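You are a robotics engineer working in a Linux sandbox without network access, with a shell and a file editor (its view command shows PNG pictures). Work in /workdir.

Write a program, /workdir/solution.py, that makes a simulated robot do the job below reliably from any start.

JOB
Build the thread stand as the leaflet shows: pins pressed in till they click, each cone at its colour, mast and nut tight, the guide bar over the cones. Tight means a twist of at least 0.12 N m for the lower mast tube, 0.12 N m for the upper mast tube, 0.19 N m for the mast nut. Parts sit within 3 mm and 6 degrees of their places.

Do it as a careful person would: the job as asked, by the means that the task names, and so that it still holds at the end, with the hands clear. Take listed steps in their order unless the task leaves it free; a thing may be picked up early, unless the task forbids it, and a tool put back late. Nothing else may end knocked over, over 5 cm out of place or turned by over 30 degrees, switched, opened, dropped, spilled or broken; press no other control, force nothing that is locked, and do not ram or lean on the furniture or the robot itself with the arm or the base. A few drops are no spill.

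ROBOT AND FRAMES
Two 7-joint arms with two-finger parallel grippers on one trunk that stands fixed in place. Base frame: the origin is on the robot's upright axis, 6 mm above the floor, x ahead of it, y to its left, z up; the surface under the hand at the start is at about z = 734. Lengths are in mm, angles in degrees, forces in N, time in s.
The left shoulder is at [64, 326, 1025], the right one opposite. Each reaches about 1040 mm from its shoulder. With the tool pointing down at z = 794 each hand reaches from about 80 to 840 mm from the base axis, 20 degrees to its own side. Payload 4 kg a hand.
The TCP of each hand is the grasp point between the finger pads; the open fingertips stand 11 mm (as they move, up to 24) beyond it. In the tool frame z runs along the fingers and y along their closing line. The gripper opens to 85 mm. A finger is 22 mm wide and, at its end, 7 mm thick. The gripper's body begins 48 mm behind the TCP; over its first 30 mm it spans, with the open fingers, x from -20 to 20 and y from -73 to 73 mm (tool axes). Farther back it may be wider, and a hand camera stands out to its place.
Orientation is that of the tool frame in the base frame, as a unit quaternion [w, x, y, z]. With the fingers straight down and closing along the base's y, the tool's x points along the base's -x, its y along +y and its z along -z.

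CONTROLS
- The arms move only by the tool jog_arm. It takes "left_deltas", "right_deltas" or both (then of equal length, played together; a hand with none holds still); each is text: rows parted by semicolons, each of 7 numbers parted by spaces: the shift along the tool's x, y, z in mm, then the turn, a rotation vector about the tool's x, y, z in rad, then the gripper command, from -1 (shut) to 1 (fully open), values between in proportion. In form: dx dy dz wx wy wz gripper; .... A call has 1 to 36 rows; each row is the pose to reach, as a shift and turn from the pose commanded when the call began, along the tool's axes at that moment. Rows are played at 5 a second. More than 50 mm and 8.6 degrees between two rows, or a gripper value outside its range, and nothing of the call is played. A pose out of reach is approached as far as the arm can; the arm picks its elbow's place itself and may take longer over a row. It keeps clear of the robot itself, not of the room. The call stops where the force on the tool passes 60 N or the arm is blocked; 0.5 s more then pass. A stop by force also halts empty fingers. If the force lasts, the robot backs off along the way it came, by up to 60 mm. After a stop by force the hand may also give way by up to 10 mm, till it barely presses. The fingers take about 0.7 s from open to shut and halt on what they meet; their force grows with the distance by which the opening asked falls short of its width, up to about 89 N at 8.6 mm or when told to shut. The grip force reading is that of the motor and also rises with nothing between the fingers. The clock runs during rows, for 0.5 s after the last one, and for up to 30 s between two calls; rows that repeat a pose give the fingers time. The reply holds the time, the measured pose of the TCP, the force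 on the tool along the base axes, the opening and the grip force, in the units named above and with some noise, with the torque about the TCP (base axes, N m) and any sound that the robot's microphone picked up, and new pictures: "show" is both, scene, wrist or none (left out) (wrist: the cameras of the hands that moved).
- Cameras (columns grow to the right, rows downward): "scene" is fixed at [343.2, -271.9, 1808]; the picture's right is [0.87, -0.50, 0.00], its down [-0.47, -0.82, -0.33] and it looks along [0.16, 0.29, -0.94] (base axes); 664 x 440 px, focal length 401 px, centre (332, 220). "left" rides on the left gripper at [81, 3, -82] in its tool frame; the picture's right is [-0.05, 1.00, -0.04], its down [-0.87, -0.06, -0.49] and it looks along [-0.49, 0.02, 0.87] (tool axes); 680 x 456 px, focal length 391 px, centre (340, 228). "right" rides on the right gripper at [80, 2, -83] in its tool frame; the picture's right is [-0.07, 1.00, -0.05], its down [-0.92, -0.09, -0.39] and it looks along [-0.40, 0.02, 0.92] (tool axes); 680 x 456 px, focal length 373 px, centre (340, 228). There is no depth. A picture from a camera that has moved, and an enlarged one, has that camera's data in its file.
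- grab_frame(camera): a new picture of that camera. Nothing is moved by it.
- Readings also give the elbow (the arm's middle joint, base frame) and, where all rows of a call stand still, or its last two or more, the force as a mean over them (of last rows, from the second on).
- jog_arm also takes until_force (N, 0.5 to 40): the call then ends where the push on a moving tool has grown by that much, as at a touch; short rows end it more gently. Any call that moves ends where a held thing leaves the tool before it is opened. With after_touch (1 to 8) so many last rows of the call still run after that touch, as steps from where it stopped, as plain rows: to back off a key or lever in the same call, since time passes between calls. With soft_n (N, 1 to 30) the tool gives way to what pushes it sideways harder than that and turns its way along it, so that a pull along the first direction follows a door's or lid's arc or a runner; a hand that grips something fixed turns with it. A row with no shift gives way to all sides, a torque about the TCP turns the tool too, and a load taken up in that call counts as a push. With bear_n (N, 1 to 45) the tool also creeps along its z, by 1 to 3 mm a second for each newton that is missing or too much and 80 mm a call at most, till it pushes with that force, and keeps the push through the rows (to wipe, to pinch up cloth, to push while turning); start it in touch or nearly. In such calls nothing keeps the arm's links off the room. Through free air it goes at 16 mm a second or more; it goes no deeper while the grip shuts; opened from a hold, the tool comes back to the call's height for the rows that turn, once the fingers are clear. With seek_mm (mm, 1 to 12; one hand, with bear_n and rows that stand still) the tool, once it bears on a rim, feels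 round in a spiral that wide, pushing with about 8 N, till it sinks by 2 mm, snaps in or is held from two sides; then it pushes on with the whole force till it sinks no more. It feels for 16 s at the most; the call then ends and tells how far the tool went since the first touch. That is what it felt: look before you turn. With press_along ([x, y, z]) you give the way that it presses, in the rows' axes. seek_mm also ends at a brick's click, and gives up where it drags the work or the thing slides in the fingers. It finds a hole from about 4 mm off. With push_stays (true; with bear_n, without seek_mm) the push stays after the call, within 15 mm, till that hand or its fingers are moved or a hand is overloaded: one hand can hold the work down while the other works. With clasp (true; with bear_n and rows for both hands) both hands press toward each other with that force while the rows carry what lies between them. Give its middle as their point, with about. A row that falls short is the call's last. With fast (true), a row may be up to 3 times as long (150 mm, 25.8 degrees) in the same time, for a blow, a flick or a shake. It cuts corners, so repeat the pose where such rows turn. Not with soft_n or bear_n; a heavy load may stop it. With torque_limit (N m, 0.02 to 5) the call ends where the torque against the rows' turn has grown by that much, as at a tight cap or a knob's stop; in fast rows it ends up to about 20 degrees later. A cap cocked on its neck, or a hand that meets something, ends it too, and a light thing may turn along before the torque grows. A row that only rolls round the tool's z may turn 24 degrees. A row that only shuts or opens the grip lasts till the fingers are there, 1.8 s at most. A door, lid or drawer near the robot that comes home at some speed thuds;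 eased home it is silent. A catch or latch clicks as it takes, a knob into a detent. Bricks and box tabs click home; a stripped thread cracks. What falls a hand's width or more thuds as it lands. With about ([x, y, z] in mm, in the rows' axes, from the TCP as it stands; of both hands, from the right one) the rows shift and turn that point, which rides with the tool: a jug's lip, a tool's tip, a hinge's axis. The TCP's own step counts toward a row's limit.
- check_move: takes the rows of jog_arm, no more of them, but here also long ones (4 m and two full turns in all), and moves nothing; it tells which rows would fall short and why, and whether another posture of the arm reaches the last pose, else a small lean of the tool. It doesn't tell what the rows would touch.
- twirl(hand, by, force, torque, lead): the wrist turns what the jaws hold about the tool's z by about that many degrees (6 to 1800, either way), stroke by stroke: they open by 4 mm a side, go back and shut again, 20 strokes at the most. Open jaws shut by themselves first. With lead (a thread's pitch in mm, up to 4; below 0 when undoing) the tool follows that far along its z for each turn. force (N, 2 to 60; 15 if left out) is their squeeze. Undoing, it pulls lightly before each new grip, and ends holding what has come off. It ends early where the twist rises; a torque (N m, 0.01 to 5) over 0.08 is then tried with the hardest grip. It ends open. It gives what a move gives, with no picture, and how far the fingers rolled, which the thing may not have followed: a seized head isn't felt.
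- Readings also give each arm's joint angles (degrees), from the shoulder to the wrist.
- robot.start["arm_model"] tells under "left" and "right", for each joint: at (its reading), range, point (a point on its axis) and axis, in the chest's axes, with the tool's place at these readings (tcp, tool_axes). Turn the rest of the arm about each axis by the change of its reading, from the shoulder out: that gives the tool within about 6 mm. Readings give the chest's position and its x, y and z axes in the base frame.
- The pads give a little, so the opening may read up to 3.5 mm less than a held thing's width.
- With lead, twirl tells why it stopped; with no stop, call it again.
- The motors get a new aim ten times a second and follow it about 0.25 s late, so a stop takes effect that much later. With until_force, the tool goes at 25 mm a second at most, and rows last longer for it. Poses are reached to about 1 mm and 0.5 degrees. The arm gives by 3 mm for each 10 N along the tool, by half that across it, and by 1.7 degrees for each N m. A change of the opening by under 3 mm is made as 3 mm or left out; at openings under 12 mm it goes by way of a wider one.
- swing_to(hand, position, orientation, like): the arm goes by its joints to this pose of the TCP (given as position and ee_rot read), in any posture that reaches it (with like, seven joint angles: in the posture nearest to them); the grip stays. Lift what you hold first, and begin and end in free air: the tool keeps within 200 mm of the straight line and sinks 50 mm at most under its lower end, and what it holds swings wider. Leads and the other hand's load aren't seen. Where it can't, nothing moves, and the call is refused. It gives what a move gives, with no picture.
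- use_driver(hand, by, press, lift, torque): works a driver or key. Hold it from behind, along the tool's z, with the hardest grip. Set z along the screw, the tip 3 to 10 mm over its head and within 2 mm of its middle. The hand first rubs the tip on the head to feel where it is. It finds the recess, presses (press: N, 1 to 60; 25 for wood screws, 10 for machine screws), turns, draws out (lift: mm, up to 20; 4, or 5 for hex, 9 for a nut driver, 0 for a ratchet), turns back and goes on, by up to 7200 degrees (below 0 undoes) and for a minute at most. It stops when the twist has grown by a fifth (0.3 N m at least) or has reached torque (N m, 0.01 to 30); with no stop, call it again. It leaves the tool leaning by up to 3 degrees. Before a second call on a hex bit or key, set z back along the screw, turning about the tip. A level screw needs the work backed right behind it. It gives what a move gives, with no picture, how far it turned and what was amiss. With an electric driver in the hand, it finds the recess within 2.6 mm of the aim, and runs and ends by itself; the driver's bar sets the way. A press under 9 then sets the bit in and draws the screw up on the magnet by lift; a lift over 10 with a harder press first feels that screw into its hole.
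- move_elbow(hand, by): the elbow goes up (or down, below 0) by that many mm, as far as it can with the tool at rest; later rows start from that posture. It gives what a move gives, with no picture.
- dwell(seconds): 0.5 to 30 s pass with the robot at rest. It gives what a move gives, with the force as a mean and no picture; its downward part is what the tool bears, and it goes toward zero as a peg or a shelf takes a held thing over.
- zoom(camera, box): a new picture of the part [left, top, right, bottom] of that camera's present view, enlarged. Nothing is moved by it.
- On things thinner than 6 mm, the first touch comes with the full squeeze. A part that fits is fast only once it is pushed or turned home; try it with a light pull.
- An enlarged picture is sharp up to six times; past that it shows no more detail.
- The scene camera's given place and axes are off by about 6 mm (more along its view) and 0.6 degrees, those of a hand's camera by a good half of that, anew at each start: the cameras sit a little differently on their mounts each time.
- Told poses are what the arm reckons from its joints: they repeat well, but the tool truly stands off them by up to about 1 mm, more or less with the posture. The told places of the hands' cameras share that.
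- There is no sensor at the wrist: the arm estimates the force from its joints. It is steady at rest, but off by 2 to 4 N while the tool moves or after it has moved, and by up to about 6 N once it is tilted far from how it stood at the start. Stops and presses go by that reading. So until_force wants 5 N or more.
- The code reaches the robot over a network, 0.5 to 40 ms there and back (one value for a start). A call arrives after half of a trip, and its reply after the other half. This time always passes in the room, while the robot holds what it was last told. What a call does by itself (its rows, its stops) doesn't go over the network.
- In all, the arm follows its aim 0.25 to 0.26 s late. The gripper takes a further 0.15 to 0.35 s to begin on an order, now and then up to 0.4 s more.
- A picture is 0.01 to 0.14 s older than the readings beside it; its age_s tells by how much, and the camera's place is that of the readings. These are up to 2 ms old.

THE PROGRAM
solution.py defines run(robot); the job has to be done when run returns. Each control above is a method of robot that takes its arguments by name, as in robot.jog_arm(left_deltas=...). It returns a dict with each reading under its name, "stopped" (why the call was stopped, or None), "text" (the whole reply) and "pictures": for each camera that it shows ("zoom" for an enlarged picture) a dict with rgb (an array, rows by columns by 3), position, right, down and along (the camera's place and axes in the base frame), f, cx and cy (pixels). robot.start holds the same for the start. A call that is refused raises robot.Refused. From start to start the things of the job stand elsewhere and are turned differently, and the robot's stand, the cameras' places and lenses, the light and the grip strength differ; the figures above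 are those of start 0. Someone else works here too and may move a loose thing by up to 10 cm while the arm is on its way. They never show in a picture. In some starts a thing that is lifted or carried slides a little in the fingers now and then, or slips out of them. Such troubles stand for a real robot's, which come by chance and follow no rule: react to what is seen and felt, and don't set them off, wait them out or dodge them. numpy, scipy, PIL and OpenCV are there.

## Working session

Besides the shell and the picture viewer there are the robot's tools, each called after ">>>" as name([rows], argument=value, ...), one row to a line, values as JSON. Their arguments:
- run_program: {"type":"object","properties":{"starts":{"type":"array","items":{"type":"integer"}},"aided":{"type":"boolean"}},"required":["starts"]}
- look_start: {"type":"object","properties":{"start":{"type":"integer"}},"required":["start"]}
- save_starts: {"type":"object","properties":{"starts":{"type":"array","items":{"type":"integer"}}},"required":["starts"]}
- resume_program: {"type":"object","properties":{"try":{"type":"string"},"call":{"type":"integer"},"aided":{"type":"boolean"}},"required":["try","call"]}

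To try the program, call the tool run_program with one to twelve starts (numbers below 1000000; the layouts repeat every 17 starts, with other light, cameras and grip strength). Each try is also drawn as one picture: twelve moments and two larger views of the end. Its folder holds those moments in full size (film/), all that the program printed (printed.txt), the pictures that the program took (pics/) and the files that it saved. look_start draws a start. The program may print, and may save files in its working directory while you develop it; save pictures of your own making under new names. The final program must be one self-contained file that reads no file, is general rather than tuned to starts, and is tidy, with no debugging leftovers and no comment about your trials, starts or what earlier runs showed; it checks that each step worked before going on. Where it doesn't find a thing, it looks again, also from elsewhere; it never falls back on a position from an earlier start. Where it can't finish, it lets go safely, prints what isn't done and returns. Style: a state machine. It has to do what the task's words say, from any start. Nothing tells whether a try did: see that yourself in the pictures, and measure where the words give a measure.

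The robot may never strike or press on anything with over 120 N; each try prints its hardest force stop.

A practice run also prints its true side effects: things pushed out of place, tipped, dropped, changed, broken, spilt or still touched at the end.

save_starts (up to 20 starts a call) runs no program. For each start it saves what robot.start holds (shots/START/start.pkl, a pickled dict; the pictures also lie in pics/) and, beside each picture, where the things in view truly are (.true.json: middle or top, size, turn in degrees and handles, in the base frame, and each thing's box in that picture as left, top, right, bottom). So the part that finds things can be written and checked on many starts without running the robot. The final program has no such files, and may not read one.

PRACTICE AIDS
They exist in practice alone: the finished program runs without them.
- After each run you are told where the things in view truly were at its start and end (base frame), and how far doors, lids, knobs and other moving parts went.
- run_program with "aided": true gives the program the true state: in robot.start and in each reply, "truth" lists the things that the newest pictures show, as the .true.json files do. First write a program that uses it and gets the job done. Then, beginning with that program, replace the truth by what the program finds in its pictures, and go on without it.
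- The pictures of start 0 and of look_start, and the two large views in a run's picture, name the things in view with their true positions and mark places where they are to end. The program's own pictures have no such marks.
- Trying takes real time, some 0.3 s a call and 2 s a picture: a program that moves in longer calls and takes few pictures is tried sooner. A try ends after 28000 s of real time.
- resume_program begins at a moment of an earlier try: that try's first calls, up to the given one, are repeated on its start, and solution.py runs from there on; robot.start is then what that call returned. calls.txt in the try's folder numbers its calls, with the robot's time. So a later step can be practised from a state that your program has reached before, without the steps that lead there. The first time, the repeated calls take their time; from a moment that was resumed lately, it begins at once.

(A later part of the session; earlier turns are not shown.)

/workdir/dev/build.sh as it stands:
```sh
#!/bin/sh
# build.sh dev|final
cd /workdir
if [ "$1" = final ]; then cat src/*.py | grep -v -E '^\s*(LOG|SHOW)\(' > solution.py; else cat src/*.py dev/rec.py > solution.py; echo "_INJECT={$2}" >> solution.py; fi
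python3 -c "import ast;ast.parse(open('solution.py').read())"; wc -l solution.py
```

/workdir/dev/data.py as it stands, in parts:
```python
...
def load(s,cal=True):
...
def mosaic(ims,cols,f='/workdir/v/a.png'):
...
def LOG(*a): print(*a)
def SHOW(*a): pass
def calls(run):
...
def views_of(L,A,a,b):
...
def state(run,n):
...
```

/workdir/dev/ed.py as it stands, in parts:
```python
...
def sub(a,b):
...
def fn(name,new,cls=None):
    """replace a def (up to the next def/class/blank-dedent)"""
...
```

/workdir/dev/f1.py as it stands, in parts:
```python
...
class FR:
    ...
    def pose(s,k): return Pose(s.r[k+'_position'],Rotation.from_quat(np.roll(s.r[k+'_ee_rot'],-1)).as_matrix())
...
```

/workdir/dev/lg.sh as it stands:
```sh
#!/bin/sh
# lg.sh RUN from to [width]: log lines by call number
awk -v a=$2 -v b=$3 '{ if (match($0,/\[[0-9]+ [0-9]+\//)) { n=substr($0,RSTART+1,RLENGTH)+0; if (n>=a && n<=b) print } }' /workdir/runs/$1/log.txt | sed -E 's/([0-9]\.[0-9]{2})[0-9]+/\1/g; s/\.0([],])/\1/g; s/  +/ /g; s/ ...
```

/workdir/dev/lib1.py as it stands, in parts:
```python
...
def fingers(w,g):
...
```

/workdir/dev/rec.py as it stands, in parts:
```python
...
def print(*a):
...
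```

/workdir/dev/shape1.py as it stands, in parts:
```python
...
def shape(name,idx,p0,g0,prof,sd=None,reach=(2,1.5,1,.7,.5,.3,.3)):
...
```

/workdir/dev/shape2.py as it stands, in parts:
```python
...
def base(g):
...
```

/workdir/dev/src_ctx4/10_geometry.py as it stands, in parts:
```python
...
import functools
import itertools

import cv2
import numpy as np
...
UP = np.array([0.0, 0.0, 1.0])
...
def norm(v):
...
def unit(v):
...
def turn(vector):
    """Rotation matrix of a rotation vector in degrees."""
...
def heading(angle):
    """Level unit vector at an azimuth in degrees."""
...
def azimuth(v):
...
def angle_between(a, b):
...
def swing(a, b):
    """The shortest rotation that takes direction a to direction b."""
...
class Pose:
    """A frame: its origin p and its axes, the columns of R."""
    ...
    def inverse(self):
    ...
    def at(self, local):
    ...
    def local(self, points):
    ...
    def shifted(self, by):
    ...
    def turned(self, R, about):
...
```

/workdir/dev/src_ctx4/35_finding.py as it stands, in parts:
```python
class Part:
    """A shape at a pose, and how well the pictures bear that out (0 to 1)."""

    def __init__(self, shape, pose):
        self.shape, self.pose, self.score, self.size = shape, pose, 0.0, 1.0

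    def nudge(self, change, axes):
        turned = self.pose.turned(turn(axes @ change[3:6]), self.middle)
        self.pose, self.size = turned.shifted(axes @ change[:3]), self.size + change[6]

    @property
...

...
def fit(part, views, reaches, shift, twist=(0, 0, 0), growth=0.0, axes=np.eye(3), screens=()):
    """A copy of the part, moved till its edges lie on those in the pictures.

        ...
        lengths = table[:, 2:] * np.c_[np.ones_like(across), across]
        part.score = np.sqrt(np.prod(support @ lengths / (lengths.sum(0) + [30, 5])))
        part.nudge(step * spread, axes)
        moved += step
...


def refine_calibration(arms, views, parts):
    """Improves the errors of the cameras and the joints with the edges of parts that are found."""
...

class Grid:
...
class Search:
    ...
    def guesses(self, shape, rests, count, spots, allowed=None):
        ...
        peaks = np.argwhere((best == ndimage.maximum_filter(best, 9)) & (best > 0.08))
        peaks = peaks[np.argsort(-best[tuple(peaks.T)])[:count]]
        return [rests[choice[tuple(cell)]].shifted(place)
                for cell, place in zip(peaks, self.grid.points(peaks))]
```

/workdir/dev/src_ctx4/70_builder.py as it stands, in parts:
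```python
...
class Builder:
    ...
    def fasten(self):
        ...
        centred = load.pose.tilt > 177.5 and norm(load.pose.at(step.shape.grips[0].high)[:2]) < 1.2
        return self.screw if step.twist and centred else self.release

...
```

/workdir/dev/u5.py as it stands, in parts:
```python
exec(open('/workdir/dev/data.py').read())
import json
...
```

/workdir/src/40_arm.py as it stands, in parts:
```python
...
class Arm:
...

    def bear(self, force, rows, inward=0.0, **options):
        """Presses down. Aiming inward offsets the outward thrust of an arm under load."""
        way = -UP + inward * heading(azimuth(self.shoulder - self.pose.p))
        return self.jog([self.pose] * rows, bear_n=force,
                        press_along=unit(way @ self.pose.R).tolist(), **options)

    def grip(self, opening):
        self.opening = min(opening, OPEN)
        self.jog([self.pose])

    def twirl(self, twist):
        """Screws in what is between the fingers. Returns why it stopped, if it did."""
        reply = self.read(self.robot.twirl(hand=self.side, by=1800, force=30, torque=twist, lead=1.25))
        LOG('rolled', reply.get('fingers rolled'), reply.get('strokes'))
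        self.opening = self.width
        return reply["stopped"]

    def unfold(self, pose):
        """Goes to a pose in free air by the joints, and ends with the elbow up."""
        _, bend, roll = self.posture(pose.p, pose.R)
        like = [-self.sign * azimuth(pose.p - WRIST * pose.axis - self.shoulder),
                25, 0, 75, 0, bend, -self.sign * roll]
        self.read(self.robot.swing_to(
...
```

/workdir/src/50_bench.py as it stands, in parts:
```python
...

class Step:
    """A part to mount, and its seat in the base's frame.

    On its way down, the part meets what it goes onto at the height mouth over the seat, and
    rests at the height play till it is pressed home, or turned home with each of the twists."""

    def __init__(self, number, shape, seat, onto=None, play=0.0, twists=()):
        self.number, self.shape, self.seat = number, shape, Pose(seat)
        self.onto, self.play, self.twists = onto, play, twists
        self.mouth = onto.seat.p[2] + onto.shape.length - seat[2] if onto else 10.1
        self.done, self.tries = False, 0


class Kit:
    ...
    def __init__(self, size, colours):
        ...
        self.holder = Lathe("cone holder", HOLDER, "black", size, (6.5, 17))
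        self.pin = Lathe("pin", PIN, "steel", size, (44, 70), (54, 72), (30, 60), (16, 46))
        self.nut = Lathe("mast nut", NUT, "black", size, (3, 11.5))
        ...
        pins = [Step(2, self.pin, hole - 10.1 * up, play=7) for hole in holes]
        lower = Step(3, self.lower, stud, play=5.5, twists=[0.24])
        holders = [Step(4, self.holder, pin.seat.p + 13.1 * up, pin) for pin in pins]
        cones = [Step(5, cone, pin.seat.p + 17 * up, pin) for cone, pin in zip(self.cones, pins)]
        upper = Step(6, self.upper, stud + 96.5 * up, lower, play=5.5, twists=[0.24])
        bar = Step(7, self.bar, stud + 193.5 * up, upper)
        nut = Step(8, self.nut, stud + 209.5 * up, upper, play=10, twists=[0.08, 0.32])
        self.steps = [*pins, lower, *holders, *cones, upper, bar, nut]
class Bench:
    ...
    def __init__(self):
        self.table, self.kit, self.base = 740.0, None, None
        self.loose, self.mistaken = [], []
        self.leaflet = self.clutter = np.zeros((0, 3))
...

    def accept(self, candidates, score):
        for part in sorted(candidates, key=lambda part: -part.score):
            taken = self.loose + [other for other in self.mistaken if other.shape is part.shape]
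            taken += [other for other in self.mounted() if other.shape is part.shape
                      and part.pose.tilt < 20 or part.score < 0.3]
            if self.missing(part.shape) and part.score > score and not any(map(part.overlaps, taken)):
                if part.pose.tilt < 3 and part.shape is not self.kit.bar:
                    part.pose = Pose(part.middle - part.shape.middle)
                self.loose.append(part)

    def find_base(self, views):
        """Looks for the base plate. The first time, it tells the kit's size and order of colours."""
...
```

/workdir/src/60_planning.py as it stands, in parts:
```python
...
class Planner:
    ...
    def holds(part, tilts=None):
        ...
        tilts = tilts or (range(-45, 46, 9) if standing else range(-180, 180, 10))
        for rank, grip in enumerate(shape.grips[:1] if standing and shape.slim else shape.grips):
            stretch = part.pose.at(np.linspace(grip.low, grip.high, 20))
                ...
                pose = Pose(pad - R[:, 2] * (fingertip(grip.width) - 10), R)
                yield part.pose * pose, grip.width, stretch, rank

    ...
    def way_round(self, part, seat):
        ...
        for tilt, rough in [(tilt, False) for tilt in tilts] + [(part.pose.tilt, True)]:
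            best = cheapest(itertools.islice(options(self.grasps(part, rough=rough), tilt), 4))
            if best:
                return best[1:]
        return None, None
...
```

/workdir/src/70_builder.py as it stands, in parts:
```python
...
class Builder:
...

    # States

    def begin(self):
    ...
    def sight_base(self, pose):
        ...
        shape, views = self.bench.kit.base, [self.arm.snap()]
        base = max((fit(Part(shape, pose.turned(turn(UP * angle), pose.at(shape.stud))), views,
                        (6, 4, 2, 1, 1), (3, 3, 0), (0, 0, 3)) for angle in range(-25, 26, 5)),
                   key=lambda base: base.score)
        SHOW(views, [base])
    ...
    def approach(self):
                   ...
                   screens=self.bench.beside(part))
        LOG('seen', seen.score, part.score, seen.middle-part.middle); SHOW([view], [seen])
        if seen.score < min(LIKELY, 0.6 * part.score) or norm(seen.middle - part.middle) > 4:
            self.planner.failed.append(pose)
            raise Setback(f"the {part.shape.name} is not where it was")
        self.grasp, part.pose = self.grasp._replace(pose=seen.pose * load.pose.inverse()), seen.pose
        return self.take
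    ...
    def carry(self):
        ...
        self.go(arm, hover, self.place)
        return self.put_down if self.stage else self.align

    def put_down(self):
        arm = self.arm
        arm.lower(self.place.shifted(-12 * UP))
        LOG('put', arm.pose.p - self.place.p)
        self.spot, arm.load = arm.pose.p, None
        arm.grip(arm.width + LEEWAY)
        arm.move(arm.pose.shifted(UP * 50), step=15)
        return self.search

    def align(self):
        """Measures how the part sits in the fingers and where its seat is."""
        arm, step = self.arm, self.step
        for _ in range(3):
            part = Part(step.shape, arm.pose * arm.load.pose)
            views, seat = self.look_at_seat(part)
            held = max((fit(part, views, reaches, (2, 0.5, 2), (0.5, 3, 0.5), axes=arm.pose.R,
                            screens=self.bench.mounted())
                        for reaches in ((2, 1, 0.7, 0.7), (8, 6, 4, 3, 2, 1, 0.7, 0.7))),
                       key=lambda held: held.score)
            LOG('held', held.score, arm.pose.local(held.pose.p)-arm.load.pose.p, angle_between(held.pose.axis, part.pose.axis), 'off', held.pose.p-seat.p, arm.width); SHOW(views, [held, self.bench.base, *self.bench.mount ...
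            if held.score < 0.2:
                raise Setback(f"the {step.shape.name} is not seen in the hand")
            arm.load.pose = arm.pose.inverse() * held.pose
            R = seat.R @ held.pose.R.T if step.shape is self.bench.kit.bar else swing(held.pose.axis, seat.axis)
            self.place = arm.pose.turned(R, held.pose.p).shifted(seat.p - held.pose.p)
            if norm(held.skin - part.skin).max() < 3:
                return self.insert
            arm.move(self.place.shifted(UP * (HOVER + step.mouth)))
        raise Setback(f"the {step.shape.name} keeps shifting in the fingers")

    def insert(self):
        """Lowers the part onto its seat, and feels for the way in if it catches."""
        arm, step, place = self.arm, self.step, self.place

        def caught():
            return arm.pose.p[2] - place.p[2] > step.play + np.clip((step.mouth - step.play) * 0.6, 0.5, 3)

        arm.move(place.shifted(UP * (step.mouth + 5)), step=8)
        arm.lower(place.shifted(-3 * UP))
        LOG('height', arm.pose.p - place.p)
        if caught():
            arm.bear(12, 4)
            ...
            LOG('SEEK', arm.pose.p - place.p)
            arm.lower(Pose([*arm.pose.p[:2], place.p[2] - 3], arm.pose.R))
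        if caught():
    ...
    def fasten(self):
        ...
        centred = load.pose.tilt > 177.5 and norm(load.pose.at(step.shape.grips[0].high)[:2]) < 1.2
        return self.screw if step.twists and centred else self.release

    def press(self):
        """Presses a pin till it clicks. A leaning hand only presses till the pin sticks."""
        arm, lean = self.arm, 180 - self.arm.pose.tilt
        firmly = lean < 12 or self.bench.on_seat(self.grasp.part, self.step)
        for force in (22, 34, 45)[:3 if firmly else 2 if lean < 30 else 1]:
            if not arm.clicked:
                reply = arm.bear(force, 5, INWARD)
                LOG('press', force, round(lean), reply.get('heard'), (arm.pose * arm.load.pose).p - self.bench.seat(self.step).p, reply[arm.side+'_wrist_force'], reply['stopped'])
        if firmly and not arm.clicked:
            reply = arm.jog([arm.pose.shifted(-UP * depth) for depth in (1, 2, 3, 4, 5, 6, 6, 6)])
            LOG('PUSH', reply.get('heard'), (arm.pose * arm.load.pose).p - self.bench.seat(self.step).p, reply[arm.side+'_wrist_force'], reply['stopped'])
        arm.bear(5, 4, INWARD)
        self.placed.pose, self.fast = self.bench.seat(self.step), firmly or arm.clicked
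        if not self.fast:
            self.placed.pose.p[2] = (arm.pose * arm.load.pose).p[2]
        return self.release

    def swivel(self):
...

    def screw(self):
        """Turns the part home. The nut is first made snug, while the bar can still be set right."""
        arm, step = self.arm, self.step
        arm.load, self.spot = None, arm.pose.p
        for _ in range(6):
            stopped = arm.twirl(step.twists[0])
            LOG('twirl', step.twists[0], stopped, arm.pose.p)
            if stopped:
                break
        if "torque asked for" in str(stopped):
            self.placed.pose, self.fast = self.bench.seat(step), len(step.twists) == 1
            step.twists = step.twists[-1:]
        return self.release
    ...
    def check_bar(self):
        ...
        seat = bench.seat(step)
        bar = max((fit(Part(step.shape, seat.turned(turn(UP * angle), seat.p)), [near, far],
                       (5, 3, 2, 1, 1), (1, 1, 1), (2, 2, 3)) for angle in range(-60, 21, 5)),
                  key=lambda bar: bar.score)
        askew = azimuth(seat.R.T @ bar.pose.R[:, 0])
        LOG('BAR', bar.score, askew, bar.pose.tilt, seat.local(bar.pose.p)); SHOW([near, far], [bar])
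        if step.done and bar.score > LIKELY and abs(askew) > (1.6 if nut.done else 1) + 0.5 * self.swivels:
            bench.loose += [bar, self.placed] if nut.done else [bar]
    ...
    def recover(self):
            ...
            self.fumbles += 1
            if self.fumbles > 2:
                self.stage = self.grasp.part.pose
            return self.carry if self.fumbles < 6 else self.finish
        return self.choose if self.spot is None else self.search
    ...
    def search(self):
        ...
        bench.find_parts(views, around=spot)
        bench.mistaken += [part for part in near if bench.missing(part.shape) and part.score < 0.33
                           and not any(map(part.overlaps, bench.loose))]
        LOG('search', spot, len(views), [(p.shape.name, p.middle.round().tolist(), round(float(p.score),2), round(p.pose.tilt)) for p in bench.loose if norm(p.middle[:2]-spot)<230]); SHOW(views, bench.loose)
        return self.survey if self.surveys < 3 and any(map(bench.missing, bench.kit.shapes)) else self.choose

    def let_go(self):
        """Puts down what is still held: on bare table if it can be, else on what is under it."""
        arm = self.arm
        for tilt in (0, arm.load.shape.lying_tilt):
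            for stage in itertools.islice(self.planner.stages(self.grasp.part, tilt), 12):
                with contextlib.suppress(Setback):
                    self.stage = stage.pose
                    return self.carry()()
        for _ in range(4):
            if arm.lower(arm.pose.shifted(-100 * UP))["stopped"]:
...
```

View /workdir/v/a.png

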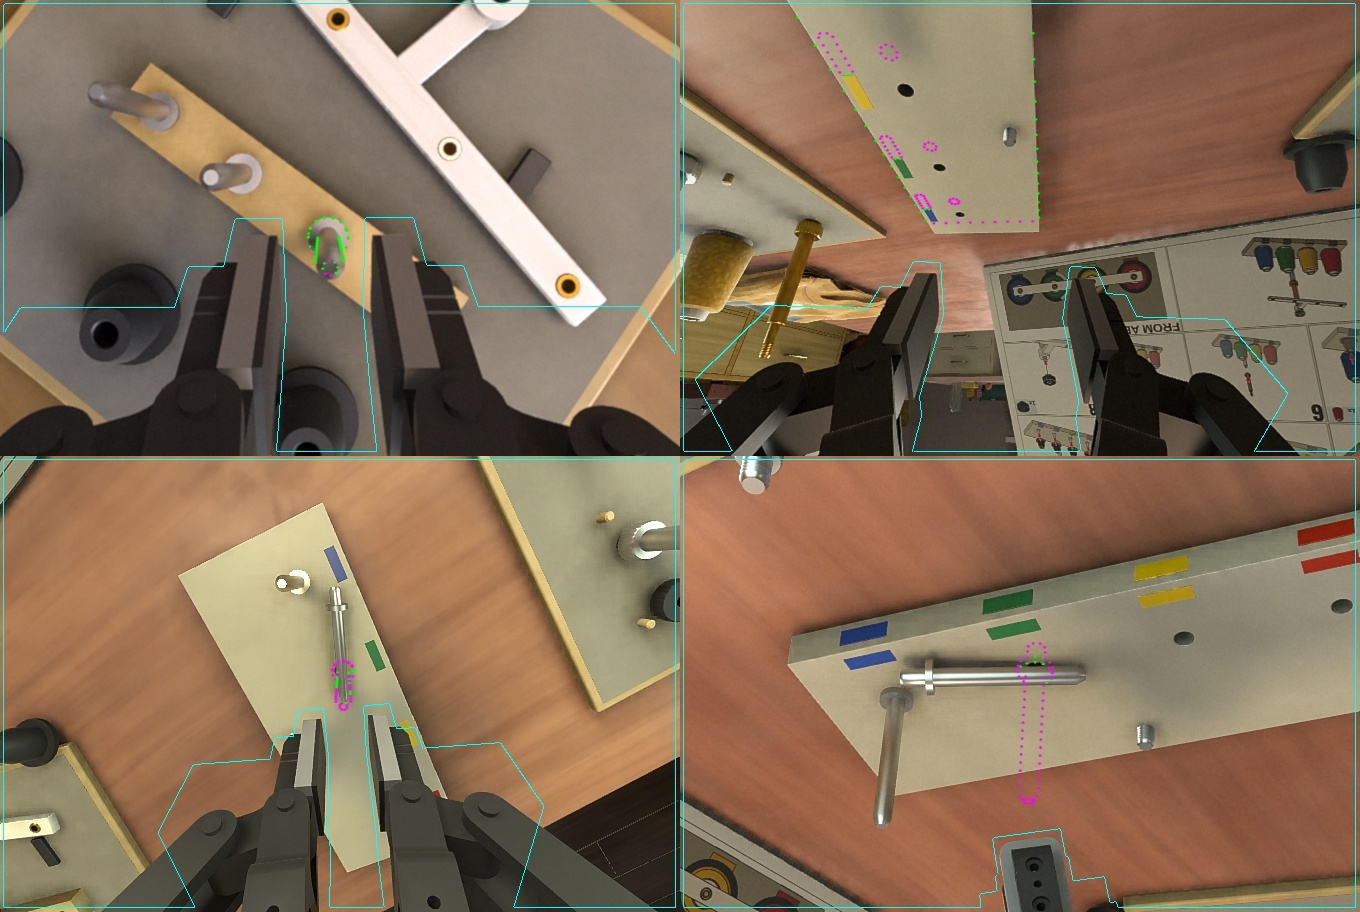

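```bash
cd /workdir; dev/lg.sh 021_start130 205 290 200 | grep -v -E "place|stands|anchor" | sed -E 's/search (\[[^]]*\]) 4.*/search \1/' | head -24; echo; dev/lg.sh 021_start129 70 500 150 | grep -E "drag|tube|twirl|rolled|!!|height|held" | tail -42 | head -24; dev/lg.sh 021_start135 300 500 190 | grep -E "BAR|barlog|twirl|rolled|VERIFY|height|SEEK"
```

```text
#208 held 0.64 [-0.3 -0. 0.3] 0.51 off [-0.7 0.7 27.1] 7.10
>insert #210 height [ 1.3 -0.8 5.3]
>fasten >press #211 press 22 1 None [ 2.4 -1. 3.8] [0.5, 0.7, 19.9] None
#212 press 34 1 snap [ 1.1 -0.5 -13. ] [3.5, -0.6, 22.5] None
#218 VERIFY pin 0.59 [ 0. 0.1 -0.1] 0.05 -0.02 True
>choose #218 PLAN pin right 5.68 [755.2 -75.7 761.1] lean 30.34 urg 0 None
>approach #223 seen 0.27 0.25 [-0.5 -0.4 0. ]
>take #224 !! Setback: the fingers met something beside the pin
>recover >search #232 search [791.6 -71.3] 2 [('yellow cone', [806, -228, 782], 0.5, 0), ('lower mast tube', [688, -145, 792], 0.57, 0), ('mast nut', [646, -160, 748], 0.78, 0), ('upper mast tube', [7
>choose #232 PLAN pin left 8.08 [754.5 -75.8 762.8] lean 30.64 urg 0 None
>approach #239 seen 0.06 0.18 [ 0.3 -1.3 -0. ]
#239 !! Setback: the pin is not where it was
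>recover >search #249 search [790.9 -71.2] 2 [('yellow cone', [806, -228, 782], 0.5, 0), ('lower mast tube', [688, -145, 792], 0.57, 0), ('mast nut', [646, -160, 748], 0.78, 0), ('upper mast tube', [7
>choose #249 PLAN pin right 9.88 [754.2 -75.5 763.1] lean 30.80 urg 0 None
>approach #252 seen 0.26 0.19 [ 0.2 -0.4 0. ]
>take #253 down True [0.6 0.5 1.3]
#254 width 0.00 7.28 [51.2 -1.3 56.8]
#254 !! Setback: the pin is not between the fingers
>recover >search #263 search [790.7 -70.9] 2 [('yellow cone', [806, -228, 782], 0.5, 0), ('lower mast tube', [688, -145, 792], 0.57, 0), ('mast nut', [646, -160, 748], 0.78, 0), ('upper mast tube', [7
>choose #263 PLAN pin left 12.65 [754.7 -77.6 763.4] lean 30.69 urg 0 None
>approach #270 seen 0.05 0.18 [ 0.5 -1. 0. ]
#270 !! Setback: the pin is not where it was
>recover >search #280 search [791.2 -72.9] 2 [('yellow cone', [806, -228, 782], 0.5, 0), ('lower mast tube', [688, -145, 792], 0.57, 0), ('mast nut', [646, -160, 748], 0.78, 0), ('upper mast tube', [7
>choose #280 PLAN pin right 14.36 [754.3 -77.4 763.6] lean 30.89 urg 0 None

#405 base 0.64 [674. 28.2 754.6] anchor lower mast tube 0.47 [ 0.1 0.7 -0. ]
#405 VERIFY upper mast tube 0.57 [ 0.3 -0.3 0.5] 0.23 -60.24 False
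>choose #405 PLAN upper mast tube left 1.87 [641. 33.9 937.6] lean 0.04 urg 2 None
>fasten >screw #411 rolled 218.00 4
#411 twirl 0.24 it turns too hard, or the strokes slip, at about 0.20 N m [641.2 34.2 937.5]
#415 base 0.58 [673.6 28.2 754.6] anchor lower mast tube 0.45 [ 0.5 0.6 -0. ]
#415 VERIFY upper mast tube 0.58 [ 0.7 -0.3 0.1] 0.32 -60.13 False
>choose #415 PLAN upper mast tube left 1.85 [640.9 34.7 937.2] lean 0.23 urg 2 None
>fasten >screw #421 rolled 640.00 5
#421 twirl 0.24 None [641.7 33.9 936.7]
#422 rolled 187.00 4
#422 twirl 0.24 it turns too hard, or the strokes slip, at about 0.21 N m [640.9 33.9 936.7]
#426 base 0.63 [674.1 28.3 754.6] anchor lower mast tube 0.54 [ 0. 0.7 -0.1]
#426 VERIFY upper mast tube 0.55 [ 0.2 -0.3 0.4] 0.25 -60.23 False
>choose #426 PLAN upper mast tube left 1.89 [641.1 33.9 937.6] lean 0.06 urg 2 None
>fasten >screw #432 rolled 174.00 4
#432 twirl 0.24 it turns too hard, or the strokes slip, at about 0.20 N m [640.7 35. 937.5]
#436 base 0.64 [673.9 28.2 754.6] anchor lower mast tube 0.53 [0.2 0.6 0. ]
#436 VERIFY upper mast tube 0.58 [ 0.5 -0.3 0.3] 0.26 -60.23 False
>choose #436 PLAN upper mast tube left 1.87 [641. 34.1 937.4] lean 0.08 urg 2 None
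>fasten >screw #442 rolled 383.00 7
#442 twirl 0.24 None [641.1 34.7 937.1]
#443 rolled 840.00 6
#443 twirl 0.24 None [642.2 34. 936.4]
>insert #310 height [ 0.2 -0.2 4.2]
>fasten >screw #311 rolled 920.00 6
#311 twirl 0.24 None [ 516.5 -123.9 935.5]
#312 rolled 199.00 4
#312 twirl 0.24 the twist at the wrist rose to the torque asked for [ 516.9 -124.2 935.6]
#316 VERIFY upper mast tube 0.62 [-0.2 0.5 1.1] 0.54 -0.04 True
>insert #330 height [ 1.5 0. 24.8]
#332 SEEK [ 2. -1.7 -0.4]
#338 VERIFY guide bar 0.53 [ 1.1 -0.4 -1.1] 1.46 0.62 True
>check_bar #340 BAR 0.70 0.69 3.35 [-0.2 0.1 1.4]
>insert #354 height [-0.1 -0.2 7.2]
>fasten >screw #356 barlog 0.30 -0.84 [('thread stand', 11, 0), ('thread guide', 11, 3), ('lower mast t', 42, 0), ('upper mast t', -142, 0)]
#356 rolled 830.00 6
#356 twirl 0.08 None [ 515.7 -123.7 985. ]
#358 barlog 0.35 3.86 [('thread stand', 11, 0), ('thread guide', 11, 3), ('lower mast t', 42, 0), ('upper mast t', -142, 0)]
#358 rolled 720.00 5
#358 twirl 0.08 None [ 516.1 -124.2 982.6]
#360 barlog 0.28 1.83 [('thread stand', 11, 0), ('thread guide', 12, 0), ('lower mast t', 43, 0), ('upper mast t', -140, 0)]
#360 rolled 271.00 4
#360 twirl 0.08 the twist at the wrist rose to the torque asked for [ 516.8 -124.7 982. ]
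#364 VERIFY mast nut 0.59 [ 0.2 -0.6 2. ] 0.38 -0.01 False
>check_bar #366 BAR 0.50 0.64 0.22 [ 0.5 -0.1 0.6]
>fasten >screw #373 barlog 0.30 -0.38 [('thread stand', 11, 0), ('thread guide', 11, 0), ('lower mast t', 42, 0), ('upper mast t', -141, 0)]
#373 rolled 11.00 2
#373 twirl 0.32 the twist at the wrist rose to the torque asked for [ 516.4 -124.3 981.7]
#377 VERIFY mast nut 0.60 [ 0.1 -0.6 2. ] 0.26 0.06 True
>check_bar #379 BAR 0.56 -0.98 0.68 [ 0.8 -0.2 -0.1]
```

```bash
cd /workdir
cat > /tmp/a.py <<'E'
exec(open('/workdir/dev/data.py').read())
run='021_start130'; L=calls(run); b=state(run,158); B=b.bench; V=views_of(L,b.arms,159,170); S=Search(V,WORK_AREA)
ch=B.changed(S); print(len(V),WORK_AREA.read(ch,np.array([[699,31,0],[792,-71,0]])))
im=np.dstack([S.share('steel',752),S.share('steel',756),ch*.5])
c=((np.array([699,31])-WORK_AREA.corner)/2).astype(int); crop=lambda a:cv2.resize((a[c[0]-70:c[0]+70,c[1]-85:c[1]+85]*255).astype(np.uint8),(680,560),interpolation=0)[52:508]
r=B.roughness(S)
mosaic([V[0].rgb[...,::-1],V[2].rgb[...,::-1],crop(im),crop(np.dstack([r[2],r[2],B.first_roughness[2]]))],2)
E
timeout 200 python3 /tmp/a.py
```

```text
4 [ True  True]
```

View /workdir/v/a.png

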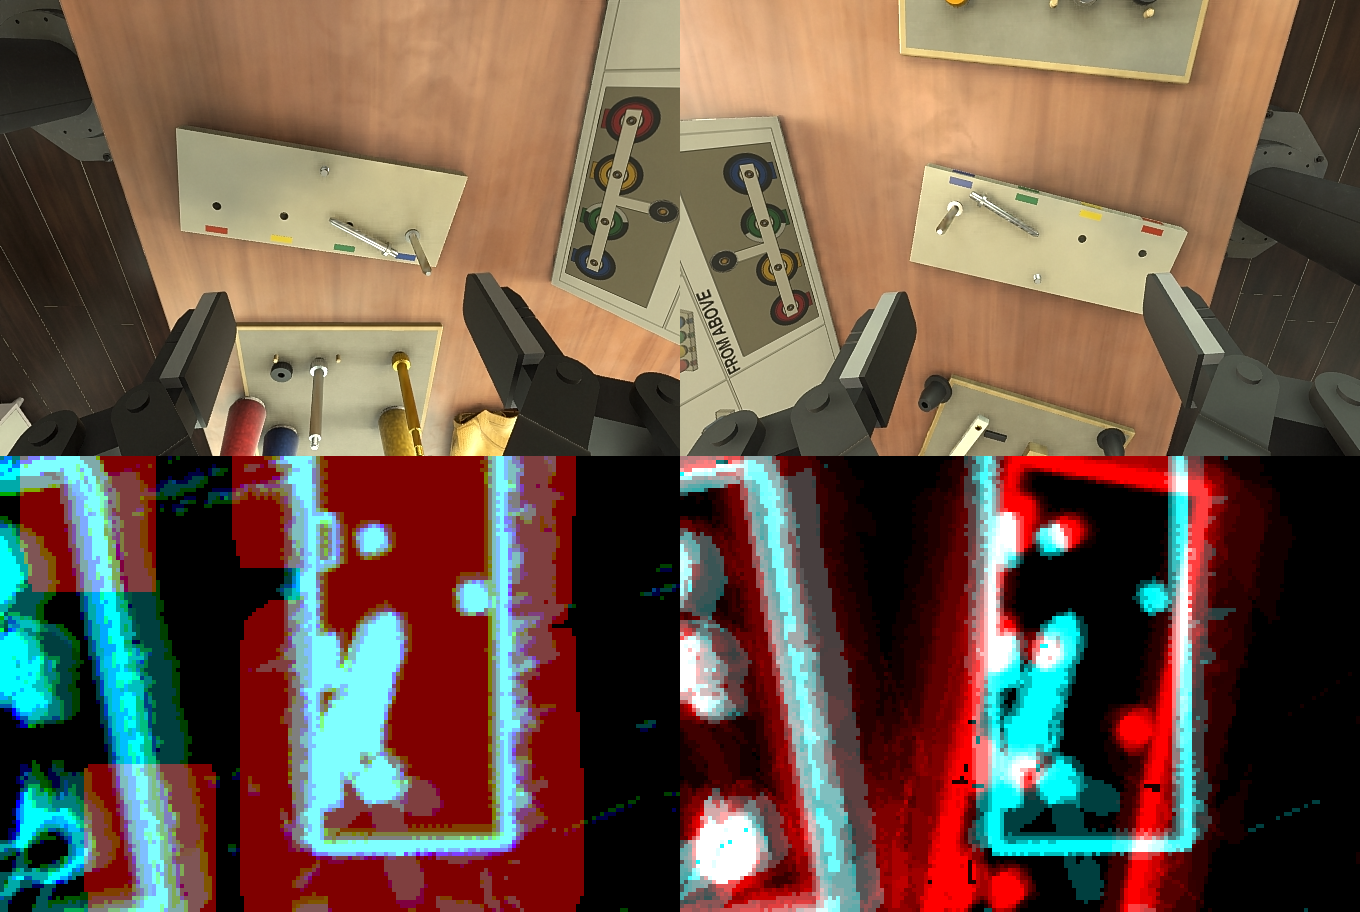

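```bash
cd /workdir; dev/lg.sh 021_start135 60 80 60 | head -1; for r in 021_start135 021_start129 020_start24; do dev/lg.sh $r 0 500 80 | grep -E "VERIFY (lower|upper|guide|mast)" | head -5 | awk '{printf "%s; ", $0}'; echo; done; cat > /tmp/e.py <<'E'
exec(open('/workdir/dev/ed.py').read())
sub('import itertools\n','import itertools\nimport re\n')
# finding
sub('''        peaks = peaks[np.argsort(-best[tuple(peaks.T)])[:count]]
        return [rests[choice[tuple(cell)]].shifted(place)
                for cell, place in zip(peaks, self.grid.points(peaks))]
''','''        peaks = peaks[np.argsort(-best[tuple(peaks.T)])[:40 * count if shape.slim else count]]
        poses = [rests[choice[tuple(cell)]].shifted(place)
                 for cell, place in zip(peaks, self.grid.points(peaks))]
        return sorted(poses, key=lambda pose: -self.distinct(shape, pose))[:count] if shape.slim else poses

    def distinct(self, shape, pose):
        """How much better a rod matches than it would farther along, as on a board's long rim."""
        here, *beyond = self.match(shape, pose, np.outer([0, -1, 1], pose.axis * shape.length))
        return here - max(0, *beyond) * (pose.tilt > 30)
''')
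sub('''    """A shape at a pose, and how well the pictures bear that out (0 to 1)."""

    def __init__(self, shape, pose):
        self.shape, self.pose, self.score, self.size = shape, pose, 0.0, 1.0
''','''    """A shape at a pose, and how well the pictures bear that out (0 to 1).

    Support counts all of its edges alike; the score stresses those across its length."""

    def __init__(self, shape, pose):
        self.shape, self.pose, self.size = shape, pose, 1.0
        self.support = self.score = 0.0
''')
sub('''        part.score = np.sqrt(np.prod(support @ lengths / (lengths.sum(0) + [30, 5])))
''','''        shares = support @ lengths / (lengths.sum(0) + [30, 5])
        part.support, part.score = shares[0], np.sqrt(shares.prod())
''')
sub('''        LOG('seen', seen.score, part.score, seen.middle-part.middle); SHOW([view], [seen])
        if seen.score < min(LIKELY, 0.6 * part.score) or norm(seen.middle - part.middle) > 4:
            self.planner.failed.append(pose)
            raise Setback(f"the {part.shape.name} is not where it was")
''','''        LOG('seen', seen.support, seen.score, part.score, seen.middle-part.middle); SHOW([view], [seen])
        if seen.support < LIKELY or norm(seen.middle - part.middle) > 4:
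            raise self.missed("is not where it was")
''')
sub('''            self.planner.failed.append(pose)
            raise Setback(f"the fingers met something beside the {part.shape.name}")''','''            raise self.missed("has no room for the fingers beside it")''')
sub('''            self.planner.failed.append(pose)
            raise Setback(f"the {part.shape.name} is not between the fingers")''','''            raise self.missed("is not between the fingers")''')
sub('''    # States
''','''    def missed(self, how):
        """Notes a grasp that has failed. A part that was only faintly seen is doubted."""
        bench, part = self.bench, self.grasp.part
        self.planner.failed.append(self.grasp.pose)
        if part.score < 0.3:
            bench.loose.remove(part)
            bench.doubted.append(part)
        return Setback(f"the {part.shape.name} {how}")

    # States
''')
sub('''        bench.mistaken += [part for part in near if bench.missing(part.shape) and part.score < 0.33
                           and not any(map(part.overlaps, bench.loose))]
''','')
sub('self.loose, self.mistaken = [], []','self.loose, self.doubted = [], []')
fn('accept','''
    def accept(self, candidates, score):
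        """Takes the best candidates for the missing parts. Faint ones have to lie by themselves."""
        for part in sorted(candidates, key=lambda part: -part.score):
            others = [other for other in self.mounted() if other.shape is part.shape and part.pose.tilt < 20]
            taken = self.loose + (self.mounted() + self.doubted if part.score < 0.3 else others)
            if self.missing(part.shape) and part.score > score and not any(map(part.overlaps, taken)):
                if part.pose.tilt < 3 and part.shape is not self.kit.bar:
                    part.pose = Pose(part.middle - part.shape.middle)
                self.loose.append(part)
''')
# pins by the collar
sub('"steel", size, (44, 70), (54, 72), (30, 60), (16, 46))','"steel", size, (14.5, 46), (44, 70), (54, 72), (30, 60))')
sub('shape.grips[:1] if standing and shape.slim else shape.grips','shape.grips[:2] if standing and shape.slim else shape.grips')
sub('yield part.pose * pose, grip.width, stretch, rank','yield part.pose * pose, grip.width, stretch, rank * (6 if standing and shape.slim else 1)')
fn('press','''
    def press(self):
        """Presses a pin till it clicks. All force is used only with the fingertips on its collar."""
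        arm, seat = self.arm, self.bench.seat(self.step)
        lean, lever = 180 - arm.pose.tilt, norm(arm.load.pose.p)
        firmly = lean < 20 and lever < 50 or self.bench.on_seat(self.grasp.part, self.step)
        for force in (22, 34, 45) if firmly else (22,):
            if not arm.clicked:
                reply = arm.bear(force, 5, INWARD)
                LOG('press', force, round(lean), round(lever), reply.get('heard'), (arm.pose * arm.load.pose).p - seat.p, reply[arm.side+'_wrist_force'])
        if firmly and not arm.clicked:
            reply = arm.jog([arm.pose.shifted(-UP * depth) for depth in (1, 2, 3, 4, 5, 6, 6, 6)])
            LOG('PUSH', reply.get('heard'), (arm.pose * arm.load.pose).p - seat.p, reply[arm.side+'_wrist_force'], reply['stopped'])
        arm.bear(5, 4, INWARD)
        self.placed.pose, self.fast = seat.shifted(UP * 3 * (not arm.clicked)), firmly or arm.clicked
        return self.release
''')
fn('bear','''
    def bear(self, force, rows, inward=0.0, **options):
        """Presses down. Aiming inward offsets the outward thrust of an arm under load."""
        way = unit(-UP + inward * heading(azimuth(self.shoulder - self.pose.p))) @ self.pose.R
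        reply = self.jog([self.pose] * rows, bear_n=force, press_along=way.tolist(), **options)
        if re.search("limit|left the tool", str(reply["stopped"])):
            raise Setback(f"the {self.side} arm {reply['stopped']}")
        return reply
''')
fn('twirl','''
    def twirl(self, twist):
        """Screws in what is between the fingers. Returns the twist that it has reached."""
        for _ in range(6):
            reply = self.read(self.robot.twirl(hand=self.side, by=1800, force=60, torque=twist, lead=1.25))
            LOG('twirl', twist, reply.get('fingers rolled'), reply.get('strokes'), reply['stopped'], self.pose.p)
            self.opening, why = self.width, reply["stopped"]
            if why:
                slipped = re.search(r"at about ([\\d.]+) N m", why)
                return float(slipped[1]) if slipped else twist * ("torque asked for" in why)
        return 0.0
''')
fn('screw','''
    def screw(self):
        """Turns the part home. The nut is first made snug, while the bar can still be set right."""
        arm, step = self.arm, self.step
        arm.load, self.spot = None, arm.pose.p
        gently = step.shape is self.bench.kit.nut and not step.snug
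        twist = arm.twirl(0.08 if gently else step.twist + 0.12)
        step.snug, self.fast = twist > 0, twist > step.twist + 0.015
        if step.snug:
            self.placed.pose = self.bench.seat(step)
        return self.release
''')
sub('self.screw if step.twists and','self.screw if step.twist and')
sub('stud, play=5.5, twists=[0.24])','stud, play=5.5, twist=0.12)')
sub('lower, play=5.5, twists=[0.24])','lower, play=5.5, twist=0.12)')
sub('upper, play=10, twists=[0.08, 0.32])','upper, play=10, twist=0.19)')
fn('Step','''
class Step:
    """A part to mount, and its seat in the base's frame.

    On its way down, the part meets what it goes onto at the height mouth over the seat, and
    rests at the height play till it is pressed home, or turned home with at least the twist."""

    def __init__(self, number, shape, seat, onto=None, play=0.0, twist=None):
        self.number, self.shape, self.seat = number, shape, Pose(seat)
        self.onto, self.play, self.twist = onto, play, twist
        self.mouth = onto.seat.p[2] + onto.shape.length - seat[2] if onto else 10.1
        self.done, self.snug, self.tries = False, False, 0
''')
sub('''        arm.lower(place.shifted(-3 * UP))
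        LOG('height', arm.pose.p - place.p)
''','''        arm.lower(place.shifted(-6 * UP))
        LOG('height', arm.pose.p - place.p)
        if arm.pose.p[2] < place.p[2] - 4 and not arm.clicked:
            raise Setback(f"the {step.shape.name} has given way in the fingers")
''')
sub('place.p[2] - 3], arm.pose.R))','place.p[2] - 4], arm.pose.R))')
fn('align','''
    def align(self):
        """Measures how the part sits in the fingers and where its seat is."""
        def fitted(pose, reaches):
            return fit(Part(step.shape, pose), views, reaches, (2, 0.5, 2), (0.5, 3, 0.5),
                       axes=arm.pose.R, screens=self.bench.mounted())

        arm, step, far = self.arm, self.step, (8, 6, 4, 3, 2, 1, 0.7, 0.7)
        for _ in range(3):
            part = Part(step.shape, arm.pose * arm.load.pose)
            views, seat = self.look_at_seat(part)
            fits = [fitted(part.pose, far[4:]), fitted(part.pose, far)]
            if best(fits).score < 0.35:
                pivot = arm.pose.at(UP * (fingertip(arm.width) - 12))
                fits += [fitted(part.pose.turned(turn(angle * arm.pose.R[:, 1]), pivot).shifted(-UP * sag), far)
                         for angle, sag in [(0, 8), (0, 16), (0, -8), *((a, 0) for a in range(-99, 100, 11))]]
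            held = best(fits)
            LOG('held', held.score, arm.pose.local(held.pose.p)-arm.load.pose.p, angle_between(held.pose.axis, part.pose.axis), 'off', held.pose.p-seat.p, arm.width); SHOW(views, [held, self.bench.base, *self.bench.mounted()])
            if held.score < 0.2:
                raise Setback(f"the {step.shape.name} is not seen in the hand")
            arm.load.pose = arm.pose.inverse() * held.pose
            if held.pose.tilt > 7:
                raise Setback(f"the {step.shape.name} has turned in the fingers")
            R = seat.R @ held.pose.R.T if step.shape is self.bench.kit.bar else swing(held.pose.axis, seat.axis)
            self.place = arm.pose.turned(R, held.pose.p).shifted(seat.p - held.pose.p)
            if norm(held.skin - part.skin).max() < 3:
                return self.insert
            arm.move(self.place.shifted(UP * (HOVER + step.mouth)))
        raise Setback(f"the {step.shape.name} keeps shifting in the fingers")
''')
sub('''def refine_calibration(''','''def best(parts):
    return max(parts, key=lambda part: part.score)


def refine_calibration(''')
sub('''        base = max((fit(Part(shape, pose.turned(turn(UP * angle), pose.at(shape.stud))), views,
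                        (6, 4, 2, 1, 1), (3, 3, 0), (0, 0, 3)) for angle in range(-25, 26, 5)),
                   key=lambda base: base.score)''','''        base = best(fit(Part(shape, pose.turned(turn(UP * angle), pose.at(shape.stud))), views,
                        (6, 4, 2, 1, 1), (3, 3, 0), (0, 0, 3)) for angle in range(-25, 26, 5))''')
sub('''        bar = max((fit(Part(step.shape, seat.turned(turn(UP * angle), seat.p)), [near, far],
                       (5, 3, 2, 1, 1), (1, 1, 1), (2, 2, 3)) for angle in range(-60, 21, 5)),
                  key=lambda bar: bar.score)''','''        bar = best(fit(Part(step.shape, seat.turned(turn(UP * angle), seat.p)), [near, far],
                       (5, 3, 2, 1, 1), (1, 1, 1), (2, 2, 3)) for angle in range(-60, 21, 5))''')
sub('(1.6 if nut.done else 1) + 0.5 * self.swivels','(3 if nut.done else 1.3) + 0.5 * self.swivels')
sub('''            best = cheapest(itertools.islice(options(self.grasps(part, rough=rough), tilt), 4))
            if best:
                return best[1:]''','''            option = cheapest(itertools.islice(options(self.grasps(part, rough=rough), tilt), 4))
            if option:
                return option[1:]''')
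fn('put_down','''
    def put_down(self):
        """Lowers the hand till the part or the fingers touch the table, and lets go."""
        arm = self.arm
        tips = arm.pose.at(corners(hand_boxes(arm.width)))[..., 2].min()
        arm.lower(arm.pose.shifted(UP * (self.bench.table - 2 - tips)))
        LOG('put', arm.pose.p - self.place.p)
        self.spot, arm.load = arm.pose.p, None
        arm.grip(arm.width + LEEWAY)
        arm.move(arm.pose.shifted(UP * 50), step=15)
        return self.search

    def set_aside(self):
        """Finds a spot of the table for a part that can't be mounted as it is held."""
        arm, planner = self.arm, self.planner
        part, obstacles = Part(arm.load.shape, arm.pose * arm.load.pose), self.bench.obstacles()
        for tilt in [0] * bool(part.shape.slack) + [part.shape.lying_tilt, part.pose.tilt]:
            for stage in itertools.islice(planner.stages(part, tilt), 24):
                if planner.placing(arm, arm.load, arm.width, stage.pose, obstacles, arm.pose):
                    self.stage = stage.pose
                    return self.carry
        raise Setback(f"there is no spot for the {part.shape.name}")
''')
sub('''            if self.fumbles > 2:
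                self.stage = self.grasp.part.pose
            return self.carry if self.fumbles < 6 else self.finish''','''            return self.carry if self.fumbles < 3 else self.set_aside if self.fumbles < 7 else self.finish''')
fn('let_go','''
    def let_go(self):
        """Puts down what is still held: on bare table if it can be, else on what is under it."""
        with contextlib.suppress(Setback):
            self.set_aside()()
        for _ in range(2):
            self.arm.lower(self.arm.pose.shifted(-100 * UP))
        self.put_down()
''')
E
python3 /tmp/e.py; grep -n "best" src/35_finding.py src/30_vision.py src/60_planning.py | wc -l
cat > /tmp/a.py <<'E'
exec(open('/workdir/dev/data.py').read())
run='021_start130'; L=calls(run); b=state(run,158); B=b.bench; B.doubted=[]; V=views_of(L,b.arms,159,170); t=time.time(); B.find_parts(V,around=b.spot[:2]); print(time.time()-t)
E
timeout 200 python3 /tmp/a.py
```

```text
>begin >survey #77 size 0.97 table 732.46 [ 522.9 -157.2 748
#167 VERIFY lower mast tube 0.62 [-0.1 0.5 0.7] 0.35 -0.02 True; #316 VERIFY upper mast tube 0.62 [-0.2 0.5 1.1] 0.54 -0.04 True; #338 VERIFY guide bar 0.53 [ 1.1 -0.4 -1.1] 1.46 0.62 True; #364 VERIFY mast nut 0.59 [ 0.2 -0.6 2. ] 0.38 -0.01 False; #377 VERIFY mast nut 0.60 [ 0.1 -0.6 2. ] 0.26 0.06 True; 
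#212 VERIFY lower mast tube 0.62 [-0.2 0.1 3.4] 0.37 -29.89 False; #226 VERIFY lower mast tube 0.54 [-0. 0. 0.5] 0.22 -29.87 False; #238 VERIFY lower mast tube 0.63 [-0.2 0. 0.5] 0.23 0.02 True; #382 VERIFY upper mast tube 0.58 [-0.2 -0.6 4.1] 0.31 -60.21 False; #395 VERIFY upper mast tube 0.59 [ 0.6 -0.3 0.7] 0.26 -60.24 False; 
#164 VERIFY lower mast tube 0.66 [0.3 0.1 4.5] 0.16 170.28 False; #177 VERIFY lower mast tube 0.56 [-0.1 -0.4 0.3] 0.03 0.10 True; #319 VERIFY upper mast tube 0.61 [-0.1 -0.8 5. ] 0.25 150.08 False; #333 VERIFY upper mast tube 0.59 [ 0.1 -1.4 0.9] 0.17 -0.59 True; #353 VERIFY guide bar 0.58 [-0.3 -0.9 -1.6] 1.26 -1.37 True; 
23
stands pin [([624.0, 46.0, 784.0], 0, 0.13), ([685.0, 47.0, 786.0], 1, 0.13), ([624.0, 46.0, 785.0], 0, 0.13)]
lies pin [([700.0, 41.0, 756.0], 93, 0.34), ([721.0, 19.0, 748.0], 89, 0.19), ([701.0, 43.0, 750.0], 87, 0.17)]
9.546456575393677
```

```bash
cd /workdir; cat > /tmp/e.py <<'E'
exec(open('/workdir/dev/ed.py').read())
sub('def best(parts):','def likeliest(parts):')
sub('base = best(fit(Part(shape, pose.turned(turn(UP * angle), pose.at(shape.stud))), views,\n','base = likeliest(fit(Part(shape, pose.turned(turn(UP * angle), pose.at(shape.stud))), views,\n     ')
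sub('bar = best(fit(Part(step.shape, seat.turned(turn(UP * angle), seat.p)), [near, far],\n','bar = likeliest(fit(Part(step.shape, seat.turned(turn(UP * angle), seat.p)), [near, far],\n     ')
sub('if best(fits)','if likeliest(fits)'); sub('held = best(fits)','held = likeliest(fits)')
sub('Step(3, self.lower, stud, play=5.5','Step(3, self.lower, stud + 0.5 * up, play=5')
sub('stud + 96.5 * up, lower, play=5.5','stud + 97.3 * up, lower, play=5')
sub('193.5 * up','194 * up'); sub('209.5 * up, upper, play=10','211 * up, upper, play=8.5')
E
python3 /tmp/e.py; timeout 200 python3 dev/f1.py 0 19 19 28 28 | cut -c1-250; dev/build.sh dev "2:0.4,3:0.6,4:0.4,5:0.3,6:0.6,7:0.6,8:0.6"
```

```text
Setback: the pin is not where it was
Setback: the pin is not where it was
Setback: the pin is not where it was
Setback: the pin is not where it was
Not done: pin, pin, pin, pin, lower mast tube, cone holder, cone holder, cone holder, cone holder, red cone, yellow cone, green cone, blue cone, upper mast tube, guide bar, mast nut.
19: piR2.1 piR2.8 piL2.9 piL2.6 sim 376s real 12s
Setback: the pin is not where it was
Setback: the pin is not where it was
Setback: the pin is not where it was
Setback: the pin is not where it was
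Not done: pin, pin, pin, pin, lower mast tube, cone holder, cone holder, cone holder, cone holder, red cone, yellow cone, green cone, blue cone, upper mast tube, guide bar, mast nut.
28: ('drag', (65, array([-61.08,  22.23,   0.  ])), array([653.2 ,  75.62, 748.89])) piL1.6 ('drag', (65, array([-61.08,  22.23,   0.  ])), array([653.2 ,  75.62, 748.89])) piL1.6 ('drag', (65, array([-61.08,  22.23,   0.  ])), array([653.2 ,  75.62,
1914 solution.py
```

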